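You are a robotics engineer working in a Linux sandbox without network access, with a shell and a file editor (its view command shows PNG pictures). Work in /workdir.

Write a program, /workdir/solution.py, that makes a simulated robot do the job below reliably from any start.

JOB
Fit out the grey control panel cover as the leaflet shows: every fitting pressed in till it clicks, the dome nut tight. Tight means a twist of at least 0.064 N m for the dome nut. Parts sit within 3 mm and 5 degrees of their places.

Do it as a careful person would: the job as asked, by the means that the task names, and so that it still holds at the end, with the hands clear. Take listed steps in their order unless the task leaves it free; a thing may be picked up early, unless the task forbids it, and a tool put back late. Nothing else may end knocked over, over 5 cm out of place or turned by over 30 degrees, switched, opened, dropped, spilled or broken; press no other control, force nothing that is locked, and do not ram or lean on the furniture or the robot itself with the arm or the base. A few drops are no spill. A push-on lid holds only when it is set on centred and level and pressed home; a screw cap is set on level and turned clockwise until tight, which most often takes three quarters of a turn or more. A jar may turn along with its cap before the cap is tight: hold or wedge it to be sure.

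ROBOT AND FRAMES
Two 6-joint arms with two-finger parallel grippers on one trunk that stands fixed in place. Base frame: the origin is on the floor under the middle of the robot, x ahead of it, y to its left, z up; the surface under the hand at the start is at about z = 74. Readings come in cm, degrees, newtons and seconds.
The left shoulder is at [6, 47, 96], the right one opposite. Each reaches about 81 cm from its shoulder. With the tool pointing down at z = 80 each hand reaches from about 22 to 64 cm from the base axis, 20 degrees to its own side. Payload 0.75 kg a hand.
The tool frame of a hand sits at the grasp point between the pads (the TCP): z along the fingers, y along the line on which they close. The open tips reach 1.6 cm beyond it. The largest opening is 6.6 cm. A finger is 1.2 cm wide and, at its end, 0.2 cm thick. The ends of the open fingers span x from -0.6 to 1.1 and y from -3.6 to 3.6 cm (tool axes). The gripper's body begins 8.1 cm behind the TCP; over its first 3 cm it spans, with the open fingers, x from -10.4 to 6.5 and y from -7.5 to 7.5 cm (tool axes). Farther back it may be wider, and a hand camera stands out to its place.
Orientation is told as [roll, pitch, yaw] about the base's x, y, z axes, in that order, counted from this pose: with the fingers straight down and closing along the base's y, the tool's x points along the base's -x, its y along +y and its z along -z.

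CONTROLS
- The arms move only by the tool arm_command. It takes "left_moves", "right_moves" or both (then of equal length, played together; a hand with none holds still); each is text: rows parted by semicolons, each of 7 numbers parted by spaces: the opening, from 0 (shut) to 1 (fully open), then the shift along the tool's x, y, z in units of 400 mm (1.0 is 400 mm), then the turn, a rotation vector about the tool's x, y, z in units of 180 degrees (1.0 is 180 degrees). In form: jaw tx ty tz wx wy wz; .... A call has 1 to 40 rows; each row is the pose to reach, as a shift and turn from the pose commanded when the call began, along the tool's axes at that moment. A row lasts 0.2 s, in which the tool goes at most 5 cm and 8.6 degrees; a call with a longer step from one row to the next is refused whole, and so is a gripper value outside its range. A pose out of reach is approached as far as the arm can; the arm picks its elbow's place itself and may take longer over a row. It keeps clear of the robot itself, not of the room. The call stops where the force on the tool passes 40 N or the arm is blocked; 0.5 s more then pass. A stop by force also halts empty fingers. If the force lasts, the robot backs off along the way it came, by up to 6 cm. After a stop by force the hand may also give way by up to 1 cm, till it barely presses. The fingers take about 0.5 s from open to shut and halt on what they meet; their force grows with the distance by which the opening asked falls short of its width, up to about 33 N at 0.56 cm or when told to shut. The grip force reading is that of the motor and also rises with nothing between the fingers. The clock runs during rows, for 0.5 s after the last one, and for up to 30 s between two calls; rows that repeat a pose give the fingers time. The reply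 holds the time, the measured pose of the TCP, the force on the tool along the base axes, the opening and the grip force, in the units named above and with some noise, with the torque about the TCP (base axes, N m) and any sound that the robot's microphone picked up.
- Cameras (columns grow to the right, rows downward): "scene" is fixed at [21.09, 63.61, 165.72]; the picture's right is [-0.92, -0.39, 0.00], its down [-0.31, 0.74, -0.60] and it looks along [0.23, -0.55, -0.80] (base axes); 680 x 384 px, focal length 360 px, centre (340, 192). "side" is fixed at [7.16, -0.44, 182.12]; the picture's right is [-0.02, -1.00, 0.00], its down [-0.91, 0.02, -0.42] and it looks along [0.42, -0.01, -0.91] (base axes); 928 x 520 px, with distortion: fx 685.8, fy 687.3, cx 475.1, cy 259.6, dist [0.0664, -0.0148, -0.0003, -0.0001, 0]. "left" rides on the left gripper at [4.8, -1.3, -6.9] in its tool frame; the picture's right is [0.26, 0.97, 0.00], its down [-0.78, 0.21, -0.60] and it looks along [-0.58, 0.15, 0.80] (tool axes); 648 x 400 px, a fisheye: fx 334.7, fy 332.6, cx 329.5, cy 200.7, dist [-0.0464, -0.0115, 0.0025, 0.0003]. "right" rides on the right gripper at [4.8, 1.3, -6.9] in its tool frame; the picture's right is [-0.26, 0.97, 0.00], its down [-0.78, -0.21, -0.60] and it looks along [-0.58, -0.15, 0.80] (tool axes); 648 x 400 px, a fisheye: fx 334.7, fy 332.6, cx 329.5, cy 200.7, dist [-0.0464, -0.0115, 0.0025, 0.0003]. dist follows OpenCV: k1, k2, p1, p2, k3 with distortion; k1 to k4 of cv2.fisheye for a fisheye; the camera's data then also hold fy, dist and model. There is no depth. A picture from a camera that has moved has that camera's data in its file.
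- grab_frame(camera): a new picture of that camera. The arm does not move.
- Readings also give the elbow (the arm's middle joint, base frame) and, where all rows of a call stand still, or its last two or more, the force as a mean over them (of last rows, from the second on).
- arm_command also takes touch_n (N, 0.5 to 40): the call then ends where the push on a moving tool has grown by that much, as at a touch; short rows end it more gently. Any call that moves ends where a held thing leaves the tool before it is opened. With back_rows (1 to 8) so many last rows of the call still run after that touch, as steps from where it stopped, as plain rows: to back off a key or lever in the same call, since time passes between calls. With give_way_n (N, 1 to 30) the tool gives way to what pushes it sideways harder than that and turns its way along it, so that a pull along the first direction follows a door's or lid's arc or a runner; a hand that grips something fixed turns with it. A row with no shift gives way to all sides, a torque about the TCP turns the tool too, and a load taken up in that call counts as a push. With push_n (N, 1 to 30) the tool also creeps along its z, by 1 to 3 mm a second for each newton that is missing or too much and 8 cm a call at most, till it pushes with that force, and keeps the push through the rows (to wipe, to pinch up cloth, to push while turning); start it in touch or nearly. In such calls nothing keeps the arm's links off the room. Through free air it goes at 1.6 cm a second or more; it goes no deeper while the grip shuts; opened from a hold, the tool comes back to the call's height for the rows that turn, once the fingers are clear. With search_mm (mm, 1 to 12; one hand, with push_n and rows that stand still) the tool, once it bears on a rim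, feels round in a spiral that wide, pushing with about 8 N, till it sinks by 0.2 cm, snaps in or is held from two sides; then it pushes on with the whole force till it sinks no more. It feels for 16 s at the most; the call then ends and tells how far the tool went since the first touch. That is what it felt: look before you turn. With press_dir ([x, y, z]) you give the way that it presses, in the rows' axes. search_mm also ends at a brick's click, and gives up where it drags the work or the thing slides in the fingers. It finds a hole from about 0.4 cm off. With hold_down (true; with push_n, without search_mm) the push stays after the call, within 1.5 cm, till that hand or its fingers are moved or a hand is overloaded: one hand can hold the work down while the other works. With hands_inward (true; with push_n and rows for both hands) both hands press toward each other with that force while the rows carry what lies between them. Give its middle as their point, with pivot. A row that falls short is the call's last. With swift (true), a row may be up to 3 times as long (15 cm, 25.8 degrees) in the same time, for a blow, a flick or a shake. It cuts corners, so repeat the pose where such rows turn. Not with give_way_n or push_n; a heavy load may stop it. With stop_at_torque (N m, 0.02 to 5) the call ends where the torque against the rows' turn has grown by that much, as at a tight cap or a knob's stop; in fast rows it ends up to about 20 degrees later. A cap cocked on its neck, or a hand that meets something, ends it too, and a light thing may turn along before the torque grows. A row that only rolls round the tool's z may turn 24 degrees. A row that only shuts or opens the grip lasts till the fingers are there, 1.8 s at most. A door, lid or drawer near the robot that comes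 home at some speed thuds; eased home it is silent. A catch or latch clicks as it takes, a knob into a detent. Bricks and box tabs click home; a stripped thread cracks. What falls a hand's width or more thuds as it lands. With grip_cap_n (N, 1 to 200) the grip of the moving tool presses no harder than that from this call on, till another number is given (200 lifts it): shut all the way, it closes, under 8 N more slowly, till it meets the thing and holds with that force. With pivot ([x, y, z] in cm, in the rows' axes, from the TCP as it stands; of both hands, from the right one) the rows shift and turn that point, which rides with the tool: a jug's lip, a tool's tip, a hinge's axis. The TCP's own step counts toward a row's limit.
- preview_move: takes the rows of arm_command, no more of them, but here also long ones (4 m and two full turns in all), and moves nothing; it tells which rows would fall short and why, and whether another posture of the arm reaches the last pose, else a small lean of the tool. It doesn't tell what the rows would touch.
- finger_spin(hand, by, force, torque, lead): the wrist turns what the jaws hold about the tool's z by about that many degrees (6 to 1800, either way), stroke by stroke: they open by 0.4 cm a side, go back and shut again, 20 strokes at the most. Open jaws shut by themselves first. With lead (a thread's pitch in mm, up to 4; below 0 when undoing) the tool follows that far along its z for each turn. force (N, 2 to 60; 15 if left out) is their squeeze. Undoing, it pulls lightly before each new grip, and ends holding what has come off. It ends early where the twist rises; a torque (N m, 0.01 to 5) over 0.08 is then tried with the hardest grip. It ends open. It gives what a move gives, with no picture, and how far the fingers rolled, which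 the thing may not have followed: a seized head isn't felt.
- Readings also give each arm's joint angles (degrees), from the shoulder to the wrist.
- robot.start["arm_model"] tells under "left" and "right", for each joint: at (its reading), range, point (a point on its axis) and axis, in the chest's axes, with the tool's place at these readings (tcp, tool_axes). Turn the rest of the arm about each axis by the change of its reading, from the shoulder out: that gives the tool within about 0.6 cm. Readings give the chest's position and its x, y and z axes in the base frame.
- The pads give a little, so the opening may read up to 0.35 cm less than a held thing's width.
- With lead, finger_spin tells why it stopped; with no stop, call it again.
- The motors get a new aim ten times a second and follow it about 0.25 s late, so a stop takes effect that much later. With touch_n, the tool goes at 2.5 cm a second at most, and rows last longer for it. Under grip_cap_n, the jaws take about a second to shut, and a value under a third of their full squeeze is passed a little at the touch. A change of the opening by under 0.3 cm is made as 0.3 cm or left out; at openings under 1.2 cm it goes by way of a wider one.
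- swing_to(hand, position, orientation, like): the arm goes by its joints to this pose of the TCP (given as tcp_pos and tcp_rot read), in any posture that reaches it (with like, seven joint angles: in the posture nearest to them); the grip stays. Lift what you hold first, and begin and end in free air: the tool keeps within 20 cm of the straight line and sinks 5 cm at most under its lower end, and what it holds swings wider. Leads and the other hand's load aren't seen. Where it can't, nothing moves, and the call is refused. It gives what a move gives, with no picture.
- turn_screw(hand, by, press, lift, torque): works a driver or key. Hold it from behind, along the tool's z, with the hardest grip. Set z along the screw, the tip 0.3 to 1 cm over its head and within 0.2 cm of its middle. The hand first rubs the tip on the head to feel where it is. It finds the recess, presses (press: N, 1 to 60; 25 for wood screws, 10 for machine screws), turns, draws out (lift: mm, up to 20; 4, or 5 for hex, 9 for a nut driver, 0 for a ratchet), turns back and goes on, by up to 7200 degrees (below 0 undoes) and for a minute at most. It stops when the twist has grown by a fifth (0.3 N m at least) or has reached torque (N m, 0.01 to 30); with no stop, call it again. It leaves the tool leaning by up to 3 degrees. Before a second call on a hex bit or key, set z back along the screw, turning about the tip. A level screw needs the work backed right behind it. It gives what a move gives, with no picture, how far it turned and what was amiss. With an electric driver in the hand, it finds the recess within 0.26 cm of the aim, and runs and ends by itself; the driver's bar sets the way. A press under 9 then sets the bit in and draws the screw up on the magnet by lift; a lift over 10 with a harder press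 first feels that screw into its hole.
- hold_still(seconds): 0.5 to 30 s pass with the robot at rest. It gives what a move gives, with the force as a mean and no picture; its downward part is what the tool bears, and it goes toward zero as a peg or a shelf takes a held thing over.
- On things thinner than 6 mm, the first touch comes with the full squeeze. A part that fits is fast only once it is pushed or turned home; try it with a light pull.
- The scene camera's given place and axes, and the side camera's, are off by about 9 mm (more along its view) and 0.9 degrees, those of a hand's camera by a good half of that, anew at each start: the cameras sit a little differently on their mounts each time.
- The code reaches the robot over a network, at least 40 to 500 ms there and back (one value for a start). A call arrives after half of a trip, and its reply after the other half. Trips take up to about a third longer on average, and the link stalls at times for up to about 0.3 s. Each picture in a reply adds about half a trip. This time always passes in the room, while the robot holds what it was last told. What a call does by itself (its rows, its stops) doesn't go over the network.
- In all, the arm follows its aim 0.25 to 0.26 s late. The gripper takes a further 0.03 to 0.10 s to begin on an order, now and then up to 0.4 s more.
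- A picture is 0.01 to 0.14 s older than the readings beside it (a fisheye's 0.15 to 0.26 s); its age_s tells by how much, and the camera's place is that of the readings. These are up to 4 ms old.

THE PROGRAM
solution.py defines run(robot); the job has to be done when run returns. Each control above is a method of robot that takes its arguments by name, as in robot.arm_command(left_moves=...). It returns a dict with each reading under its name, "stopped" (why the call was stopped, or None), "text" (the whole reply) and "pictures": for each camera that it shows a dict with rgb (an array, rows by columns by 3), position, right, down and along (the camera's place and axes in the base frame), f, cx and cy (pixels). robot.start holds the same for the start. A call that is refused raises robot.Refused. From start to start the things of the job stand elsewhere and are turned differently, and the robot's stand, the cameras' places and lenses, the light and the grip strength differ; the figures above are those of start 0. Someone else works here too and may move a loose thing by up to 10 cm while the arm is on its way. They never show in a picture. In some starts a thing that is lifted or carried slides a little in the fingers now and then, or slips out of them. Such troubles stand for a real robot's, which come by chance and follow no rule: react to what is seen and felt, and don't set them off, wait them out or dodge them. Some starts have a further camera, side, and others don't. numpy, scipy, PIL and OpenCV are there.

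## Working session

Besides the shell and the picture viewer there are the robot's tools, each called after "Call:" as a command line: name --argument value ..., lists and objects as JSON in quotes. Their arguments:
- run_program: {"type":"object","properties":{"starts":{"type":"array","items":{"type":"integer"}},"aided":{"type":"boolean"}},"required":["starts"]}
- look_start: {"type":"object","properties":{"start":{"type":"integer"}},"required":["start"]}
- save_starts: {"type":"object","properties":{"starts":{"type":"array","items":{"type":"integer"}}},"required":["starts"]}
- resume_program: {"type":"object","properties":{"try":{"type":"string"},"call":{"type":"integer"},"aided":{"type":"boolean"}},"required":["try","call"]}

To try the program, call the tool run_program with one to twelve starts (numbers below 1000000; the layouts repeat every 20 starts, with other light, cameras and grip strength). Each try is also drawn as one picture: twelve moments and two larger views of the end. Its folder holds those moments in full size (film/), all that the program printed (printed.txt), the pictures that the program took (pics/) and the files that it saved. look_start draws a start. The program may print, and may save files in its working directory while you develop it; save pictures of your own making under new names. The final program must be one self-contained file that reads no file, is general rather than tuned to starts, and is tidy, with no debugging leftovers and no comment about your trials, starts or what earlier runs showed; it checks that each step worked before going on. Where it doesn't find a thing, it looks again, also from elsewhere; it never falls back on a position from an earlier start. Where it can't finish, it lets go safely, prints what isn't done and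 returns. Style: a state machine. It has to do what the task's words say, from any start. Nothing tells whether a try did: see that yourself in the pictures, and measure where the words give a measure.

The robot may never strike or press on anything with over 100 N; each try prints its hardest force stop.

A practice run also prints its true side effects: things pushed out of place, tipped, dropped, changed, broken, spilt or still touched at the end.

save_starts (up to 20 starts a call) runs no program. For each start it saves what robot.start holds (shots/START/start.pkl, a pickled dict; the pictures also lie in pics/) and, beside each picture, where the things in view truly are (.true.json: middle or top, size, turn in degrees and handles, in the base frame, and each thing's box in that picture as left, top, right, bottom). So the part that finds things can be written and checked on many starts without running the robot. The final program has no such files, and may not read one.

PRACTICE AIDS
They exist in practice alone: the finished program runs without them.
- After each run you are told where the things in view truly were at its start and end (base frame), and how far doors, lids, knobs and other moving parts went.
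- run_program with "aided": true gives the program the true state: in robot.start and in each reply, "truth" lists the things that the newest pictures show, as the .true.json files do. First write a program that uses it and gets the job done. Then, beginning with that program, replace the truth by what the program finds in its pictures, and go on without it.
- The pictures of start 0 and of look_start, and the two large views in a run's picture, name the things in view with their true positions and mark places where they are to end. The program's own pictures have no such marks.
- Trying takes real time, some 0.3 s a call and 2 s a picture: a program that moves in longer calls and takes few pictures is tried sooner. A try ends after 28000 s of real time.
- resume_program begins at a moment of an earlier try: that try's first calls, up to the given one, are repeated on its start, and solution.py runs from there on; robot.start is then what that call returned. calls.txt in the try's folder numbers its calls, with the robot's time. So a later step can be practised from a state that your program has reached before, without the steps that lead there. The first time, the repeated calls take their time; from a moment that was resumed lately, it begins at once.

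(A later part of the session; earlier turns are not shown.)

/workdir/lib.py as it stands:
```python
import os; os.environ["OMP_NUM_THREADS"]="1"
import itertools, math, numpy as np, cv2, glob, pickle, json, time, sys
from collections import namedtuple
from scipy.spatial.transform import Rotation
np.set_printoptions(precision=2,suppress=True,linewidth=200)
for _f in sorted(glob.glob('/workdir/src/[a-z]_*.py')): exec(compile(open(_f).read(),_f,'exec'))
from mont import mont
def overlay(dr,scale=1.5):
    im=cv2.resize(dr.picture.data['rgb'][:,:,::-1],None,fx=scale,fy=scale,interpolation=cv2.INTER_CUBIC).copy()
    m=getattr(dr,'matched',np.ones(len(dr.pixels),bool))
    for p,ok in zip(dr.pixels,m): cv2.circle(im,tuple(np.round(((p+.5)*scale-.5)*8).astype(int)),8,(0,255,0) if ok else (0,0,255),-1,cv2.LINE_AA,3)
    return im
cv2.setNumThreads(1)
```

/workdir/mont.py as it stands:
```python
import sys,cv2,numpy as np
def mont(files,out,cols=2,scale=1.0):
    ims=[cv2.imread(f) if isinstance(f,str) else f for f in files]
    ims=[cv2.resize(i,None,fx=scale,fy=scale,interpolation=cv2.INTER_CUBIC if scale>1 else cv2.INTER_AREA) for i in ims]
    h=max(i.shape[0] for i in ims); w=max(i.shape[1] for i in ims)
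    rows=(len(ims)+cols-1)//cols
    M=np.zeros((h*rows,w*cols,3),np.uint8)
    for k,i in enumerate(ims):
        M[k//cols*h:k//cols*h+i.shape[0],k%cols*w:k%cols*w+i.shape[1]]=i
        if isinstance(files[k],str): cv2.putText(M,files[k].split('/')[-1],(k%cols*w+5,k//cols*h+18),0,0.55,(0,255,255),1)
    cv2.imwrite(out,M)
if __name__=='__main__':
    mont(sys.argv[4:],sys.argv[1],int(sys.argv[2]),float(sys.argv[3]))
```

View /workdir/v/leaf.png

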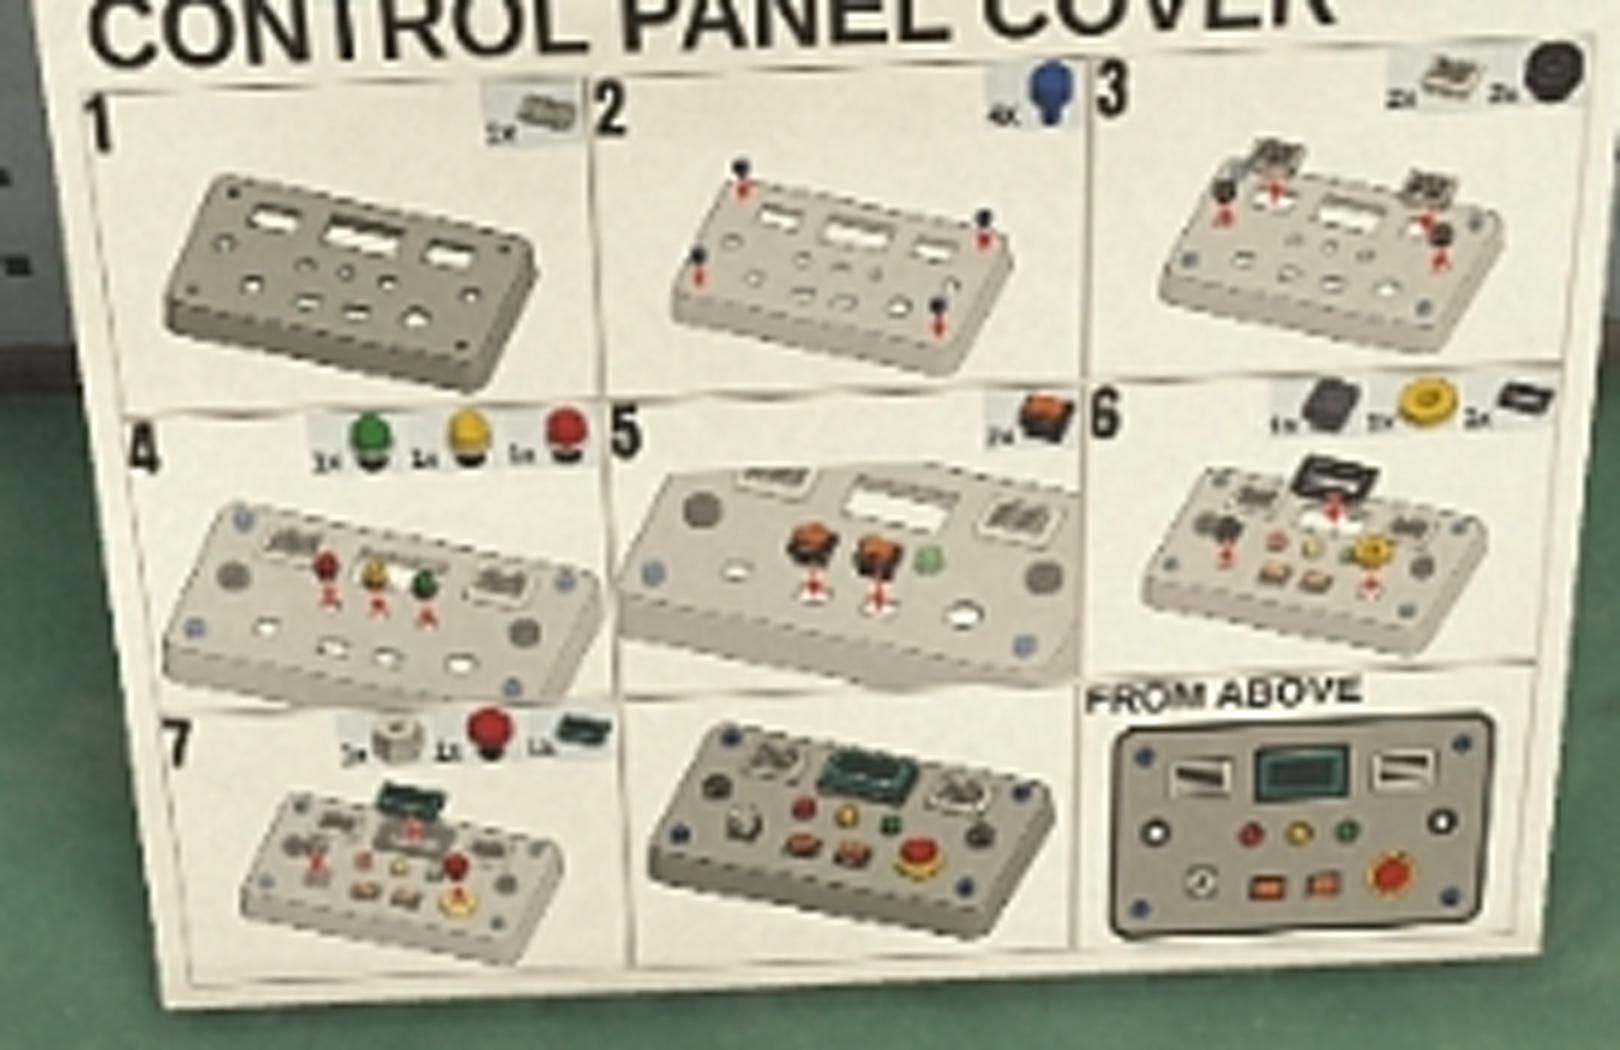

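```bash
cd /workdir && export OMP_NUM_THREADS=1 && python3 - <<'E'
from lib import *
def crop(f,box=(200,40,500,340),s=1.7):
    im=cv2.imread(f); return cv2.resize(np.clip(im[box[1]:box[3],box[0]:box[2]]*1.0,0,255).astype(np.uint8),None,fx=s,fy=s,interpolation=cv2.INTER_CUBIC)
P=lambda s,side:sorted(glob.glob('runs/009_start%d/pics/*_%s.png'%(s,side)))
L=P(9,'left'); print(L)
ims=[crop(P(0,'left')[-1])]+[crop(f) for f in L[-3:]]+[crop(f) for f in P(9,'right')[3:5]]
cv2.imwrite('v/a.png',np.vstack([np.hstack(ims[:3]),np.hstack(ims[3:])]))
E
```

```text
['runs/009_start9/pics/000_left.png', 'runs/009_start9/pics/004_left.png', 'runs/009_start9/pics/008_left.png', 'runs/009_start9/pics/014_left.png', 'runs/009_start9/pics/027_left.png', 'runs/009_start9/pics/030_left.png', 'runs/009_start9/pics/037_left.png', 'runs/009_start9/pics/048_left.png']
```

View /workdir/v/a.png

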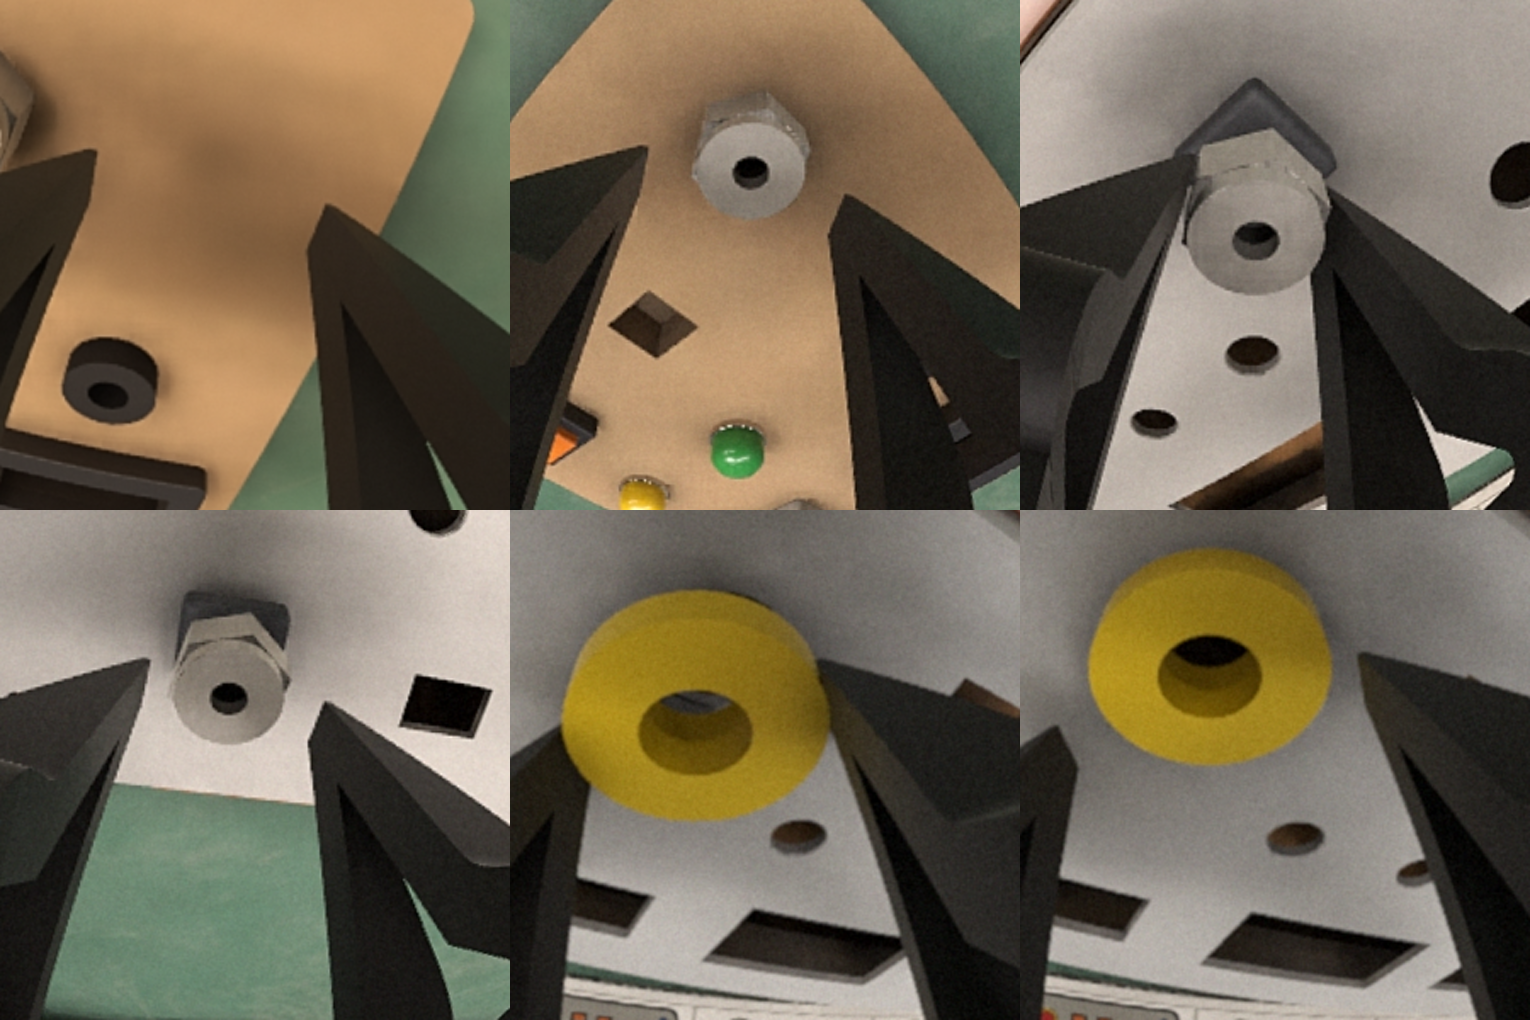

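```bash
cd /workdir; ls; wc -l src/*.py; cat src/a_geom.py src/b_model.py
```

```text
F.json
P.json
__pycache__
ba.py
cam.py
dev.py
drv.py
exp.py
fing.py
fit0.py
hands.pkl
kin.py
layouts.pkl
lb.sh
lg.sh
lib.py
mont.py
pics
pmodel.py
rec.py
runs
shots
solution.py
src
start0
t1.py
t2.py
t3.py
t4.py
t5.py
t6.py
t7.py
v
views0.pkl
views1.pkl
  108 src/a_geom.py
  121 src/b_model.py
  335 src/c_vision.py
  162 src/d_arms.py
  112 src/e_kit.py
  123 src/f_bench.py
  264 src/g_job.py
 1225 total
# ---------------------------------------------------------------- geometry
# Poses are 4 x 4 matrices; lengths are in cm and angles in degrees.

DOWN = np.diag([-1.0, 1.0, -1.0])           # tool axes at roll = pitch = yaw = 0


def turn(axis, angle):
    """Rotation matrix about the x (0), y (1) or z (2) axis."""
    c, s = math.cos(math.radians(angle)), math.sin(math.radians(angle))
    i, j = (axis + 1) % 3, (axis + 2) % 3
    m = np.eye(3)
    m[i, i], m[i, j], m[j, i], m[j, j] = c, -s, s, c
    return m


def frame(rotation=None, origin=(0.0, 0.0, 0.0)):
    m = np.eye(4)
    if rotation is not None:
        m[:3, :3] = rotation
    m[:3, 3] = origin
    return m


def shift(x=0.0, y=0.0, z=0.0):
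    return frame(None, (x, y, z))


def level(x, y, z, yaw=0.0):
    return frame(turn(2, yaw), (x, y, z))


def inverse(m):
    return frame(m[:3, :3].T, -m[:3, :3].T @ m[:3, 3])


def apply(m, points):
    return np.asarray(points, float) @ m[:3, :3].T + m[:3, 3]


def to_twist(m):
    """Shift and rotation vector of a pose, as six numbers."""
    return np.r_[m[:3, 3], Rotation.from_matrix(m[:3, :3]).as_rotvec(degrees=True)]


def from_twist(twist):
    return frame(Rotation.from_rotvec(twist[3:], degrees=True).as_matrix(), twist[:3])


def yaw_of(m):
    return math.degrees(math.atan2(m[1, 0] - m[0, 1], m[0, 0] + m[1, 1]))


def tilt_of(m):
    return math.degrees(math.acos(min(1.0, max(-1.0, m[2, 2]))))


def wrap(angle, period=360.0):
    return (angle + period / 2) % period - period / 2


def leaning(heading, lean, tip):
    """Tool pose with the fingers' ends at `tip`. The camera's side of the hand
    faces `heading`, and the fingers slant that way by `lean`."""
    axes = turn(2, heading) @ turn(1, -lean) @ DOWN @ turn(2, 180)
    return frame(axes, np.asarray(tip, float) - axes @ FINGERTIP)


def between(a, b, fraction):
    """The pose that lies part of the way from a to b."""
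    axes = a[:3, :3] @ from_twist(to_twist(inverse(a) @ b) * fraction)[:3, :3]
    return frame(axes, a[:3, 3] + (b[:3, 3] - a[:3, 3]) * fraction)


# The joints, from the shoulder out: waist, upper arm, elbow, forearm roll, wrist pitch, wrist roll.
UPPER_ARM, FOREARM, HAND = 30.594, 30.0, 19.974
SHOULDER = {"left": np.array([6.0, 47.0, 96.0]), "right": np.array([6.0, -47.0, 96.0])}
WRIST_TO_TOOL = np.array([[0.0, 0, 1], [0, 1, 0], [-1, 0, 0]])


def forward(side, q):
    upper = turn(2, q[0]) @ turn(1, q[1])
    fore = upper @ turn(1, q[2])
    hand = fore @ turn(0, q[3]) @ turn(1, q[4]) @ turn(0, q[5])
    return frame(hand @ WRIST_TO_TOOL,
                 SHOULDER[side] + UPPER_ARM * upper[:, 0] + FOREARM * fore[:, 0] + HAND * hand[:, 0])


def stretch(side, pose):
    """Distance from the shoulder to the wrist."""
    return np.linalg.norm(pose[:3, 3] - HAND * pose[:3, 2] - SHOULDER[side])


def backward(side, pose):
    """Joint angles for a tool pose, with the elbow up and the wrist bent down."""
    wrist = pose[:3, 3] - HAND * pose[:3, 2] - SHOULDER[side]
    distance = np.linalg.norm(wrist)
    bend = math.acos(np.clip((distance ** 2 - UPPER_ARM ** 2 - FOREARM ** 2) / (2 * UPPER_ARM * FOREARM), -1, 0.995))
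    rise = math.asin(wrist[2] / distance) + math.atan2(FOREARM * math.sin(bend), UPPER_ARM + FOREARM * math.cos(bend))
    arm = np.degrees([math.atan2(wrist[1], wrist[0]), -rise, bend])
    m = (turn(2, arm[0]) @ turn(1, arm[1] + arm[2])).T @ pose[:3, :3] @ WRIST_TO_TOOL.T
    return np.r_[arm, np.degrees([math.atan2(m[1, 0], -m[2, 0]), math.acos(np.clip(m[0, 0], -1, 1)),
                                  math.atan2(m[0, 1], m[0, 2])])]


def tip_jacobian(side, q):
    """Shift of the fingers' ends for a degree of each joint (3 x 6)."""
    tips = [apply(forward(side, q + step), FINGERTIP) for step in np.vstack([np.zeros(6), 0.01 * np.eye(6)])]
    return (np.array(tips[1:]) - tips[0]).T / 0.01
# ------------------------------------------------------------------ shapes
# A fitting's frame lies in the middle of the face that it rests on, with z up
# and x as on its board. Boards and cover have theirs on their top face.

COLOURS = {
    "table": (124, 143, 116), "finger": (42, 38, 34), "cover": (215, 195, 175), "dark": (35, 22, 12),
    "board": (196, 150, 105), "board side": (99, 77, 56), "glass": (53, 71, 64), "green": (70, 143, 63),
    "black": (70, 61, 57), "black side": (38, 29, 23), "white": (283, 278, 264), "white side": (181, 154, 129),
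    "steel": (279, 254, 227), "steel side": (149, 126, 103), "grey": (119, 112, 108), "grey side": (64, 56, 51),
    "orange": (265, 156, 67), "orange side": (137, 61, 11), "blue": (93, 124, 190), "blue side": (39, 43, 60),
    "teal": (69, 166, 159), "teal side": (48, 89, 78), "yellow": (269, 211, 43), "yellow side": (170, 120, 9),
    "red": (202, 53, 41), "red side": (116, 43, 25),
}

Patch = namedtuple("Patch", "shapes colour trust", defaults=(1.0,))


def disc(z, radius, corners=28):
    angles = np.linspace(0, 2 * np.pi, corners, endpoint=False)
    radius *= 1.004 if corners > 8 else 1.0
    return np.column_stack([radius * np.cos(angles), radius * np.sin(angles), np.full(corners, float(z))])


def oblong(z, half_x, half_y, corner=0.0):
    points = []
    for quarter, (sx, sy) in enumerate(((1, 1), (-1, 1), (-1, -1), (1, -1))):
        for a in np.linspace(0, np.pi / 2, 1 if corner == 0 else 3 if corner < 0.5 else 5) + quarter * np.pi / 2:
            points.append((sx * (half_x - corner) + corner * np.cos(a), sy * (half_y - corner) + corner * np.sin(a), z))
    return np.array(points, float)


def at_height(points, z):
    return points * (1, 1, 0) + (0, 0, z)


def block(top, base, colour, trust=1.0):
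    return [Patch([np.vstack([top, at_height(top, base)])], colour + " side", 0.6 * trust), Patch([top], colour, trust)]


def bore(top, base, colour="dark"):
    return [Patch([top, at_height(top, base)], colour)]


def placed(patches, pose):
    return [p._replace(shapes=[apply(pose, s) for s in p.shapes]) for p in patches]


def lamp(colour):
    rings = [disc(0.885 + 0.775 * math.sin(a), 0.935 * math.cos(a)) for a in np.radians([0, 20, 40, 60, 78])]
    return [Patch([np.vstack([disc(0.3, 0.935)] + rings)], colour)]


LOOKS = {
    "rivet": block(disc(0.95, 0.775), 0, "blue"),
    "grille": block(oblong(0.93, 2.0, 2.77, 0.1), 0, "white")
    + [Patch([oblong(0.93, 0.14, 2.18) + (0.597 * k, 0, 0)], "black side", 0.5) for k in range(-2, 3)],
    "grommet": block(disc(0.98, 1.345), 0, "black"),
    "red lamp": lamp("red"), "yellow lamp": lamp("yellow"), "green lamp": lamp("green"),
    "key": block(oblong(0.89, 1.165, 1.55, 0.12), 0, "black") + block(oblong(1.28, 0.735, 1.12, 0.1), 0.89, "orange"),
    "gland": block(oblong(0.92, 1.27, 1.27, 0.15), 0, "grey") + block(disc(1.82, 0.8), 0.92, "grey", 0.5)
    + [Patch([disc(1.82, 0.365)], "black side", 0.3)],
    "collar": block(disc(0.88, 2.185), 0, "yellow") + [Patch([disc(0.88, 0.92)], "yellow side")]
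    + bore(disc(0.88, 0.92), -0.6),
    "bezel": block(oblong(0.955, 2.775, 4.48, 0.3), 0, "black") + bore(oblong(0.955, 1.59, 3.19), -0.8, "board side"),
    "nut": [Patch([np.vstack([disc(0, 1.37, 6), disc(0.67, 1.37, 6), disc(1.8, 1.15)])], "steel side", 0.5),
            Patch([disc(1.8, 1.15)], "steel"), Patch([disc(1.8, 0.38)], "board side")],
    "stop button": [Patch([np.vstack([disc(0.3, 1.585), disc(1.5, 1.585)])], "red side"),
                    Patch([np.vstack([disc(1.5, 1.585), disc(1.8, 0.8)])], "red")],
    "window": block(oblong(0.9, 2.075, 3.75, 0.15), 0, "teal") + [Patch([oblong(0.9, 1.485, 3.21)], "glass")],
}

BOARDS = {
    "left": placed(block(oblong(0, 12.16, 10.46, 0.8), -2, "board", 0.5), shift(-7.53, 6.01)),
    "right": placed(block(oblong(0, 12.16, 10.46, 0.8), -2, "board", 0.5), shift(-7.53, -6.01)),
}
COVER = [Patch([oblong(0, 10.27, 17.3, 1.7)], "cover", 0.2)]

# The fittings in the leaflet's order: step, kind, board, place on it, place in the cover.
KIT = (
    (2, "rivet", "left", (-17.3, -1.0), (7.8, 14.8)), (2, "rivet", "left", (-17.5, 4.0), (-7.8, 14.8)),
    (2, "rivet", "right", (-17.3, 1.0), (7.8, -14.8)), (2, "rivet", "right", (-17.3, -4.0), (-7.8, -14.8)),
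    (3, "grille", "left", (0.0, 0.0), (5.3, 9.5)), (3, "grommet", "left", (-7.0, 11.0), (0.0, 13.5)),
    (3, "grille", "right", (0.0, 0.0), (5.3, -9.5)), (3, "grommet", "right", (-7.0, -4.5), (0.0, -13.5)),
    (4, "red lamp", "right", (-7.0, 1.5), (-0.6, 4.5)), (4, "green lamp", "left", (-7.0, 4.0), (-0.6, -4.5)),
    (4, "yellow lamp", "left", (-7.0, -1.5), (-0.6, 0.0)),
    (5, "key", "left", (-12.3, -0.5), (-6.2, 2.6)), (5, "key", "right", (-12.3, 0.5), (-6.2, -2.6)),
    (6, "gland", "left", (-12.7, 6.0), (-5.2, 9.0)), (6, "bezel", "left", (0.0, 10.5), (5.3, 0.0)),
    (6, "collar", "right", (-8.0, -12.2), (-5.2, -9.0)),
    (7, "nut", "left", (-15.0, 12.2), (-5.2, 9.0)), (7, "stop button", "right", (-15.5, -11.5), (-5.2, -9.0)),
    (7, "window", "right", (0.0, -11.0), (5.3, 0.0)),
)
HOLES = {
    "rivet": disc(0, 0.395), "grille": oblong(0, 1.52, 2.42), "grommet": disc(0, 0.96), "red lamp": disc(0, 0.77),
    "yellow lamp": disc(0, 0.77), "green lamp": disc(0, 0.77), "key": oblong(0, 0.865, 1.27),
    "gland": oblong(0, 0.915, 0.915), "bezel": oblong(0, 2.11, 3.93), "collar": disc(0, 1.36),
    "stop button": disc(0, 0.92), "window": oblong(0, 1.59, 3.19),
}


def peg(kind, length):
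    """The part of a fitting that goes into its hole."""
    rim = HOLES[kind] - 0.045 * np.sign(HOLES[kind]) if len(HOLES[kind]) == 4 else HOLES[kind]
    if len(rim) > 4:
        rim = rim * (1 - 0.045 / np.linalg.norm(rim[0]))
    colour = LOOKS[kind][0].colour
    return [Patch([np.vstack([rim, at_height(rim, -length)])], colour, 0.6)]


FINGERTIP = np.array([0.28, 0.0, 1.62])      # middle of the fingers' ends, in the tool's frame


def fingers(opening):
    """Both fingers in the tool's frame: a wedge, its round knuckle and its root."""
    wedge = [(x, y, 1.62) for x in (0.78, -0.22) for y in (0.0, 0.17)]
    wedge += [(1.93, 0.62, -4.09), (1.82, 2.47, -3.65), (-3.31, 0.85, -6.93), (-3.31, 2.8, -6.93),
              (1.24, 0.8, -6.13), (1.24, 2.8, -6.13)]
    knuckle = [(1.62 + 1.08 * math.cos(a), y, -5.02 + 1.08 * math.sin(a))
               for a in np.radians([-60, -30, 0, 20, 40, 60, 80, 180]) for y in (0.75, 2.53)]
    root = [(x, y, z) for x, z in ((1.85, -6.1), (-2.1, -5.9), (-2.3, -9.0), (1.85, -8.0)) for y in (0.9, 3.5)]
    return [Patch([(np.array(points) + (0, opening / 2, 0)) * (1, side, 1)], "finger", trust)
            for side in (1, -1) for points, trust in ((wedge, 1.0), (knuckle, 0.3), (root, 0.0))]
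```

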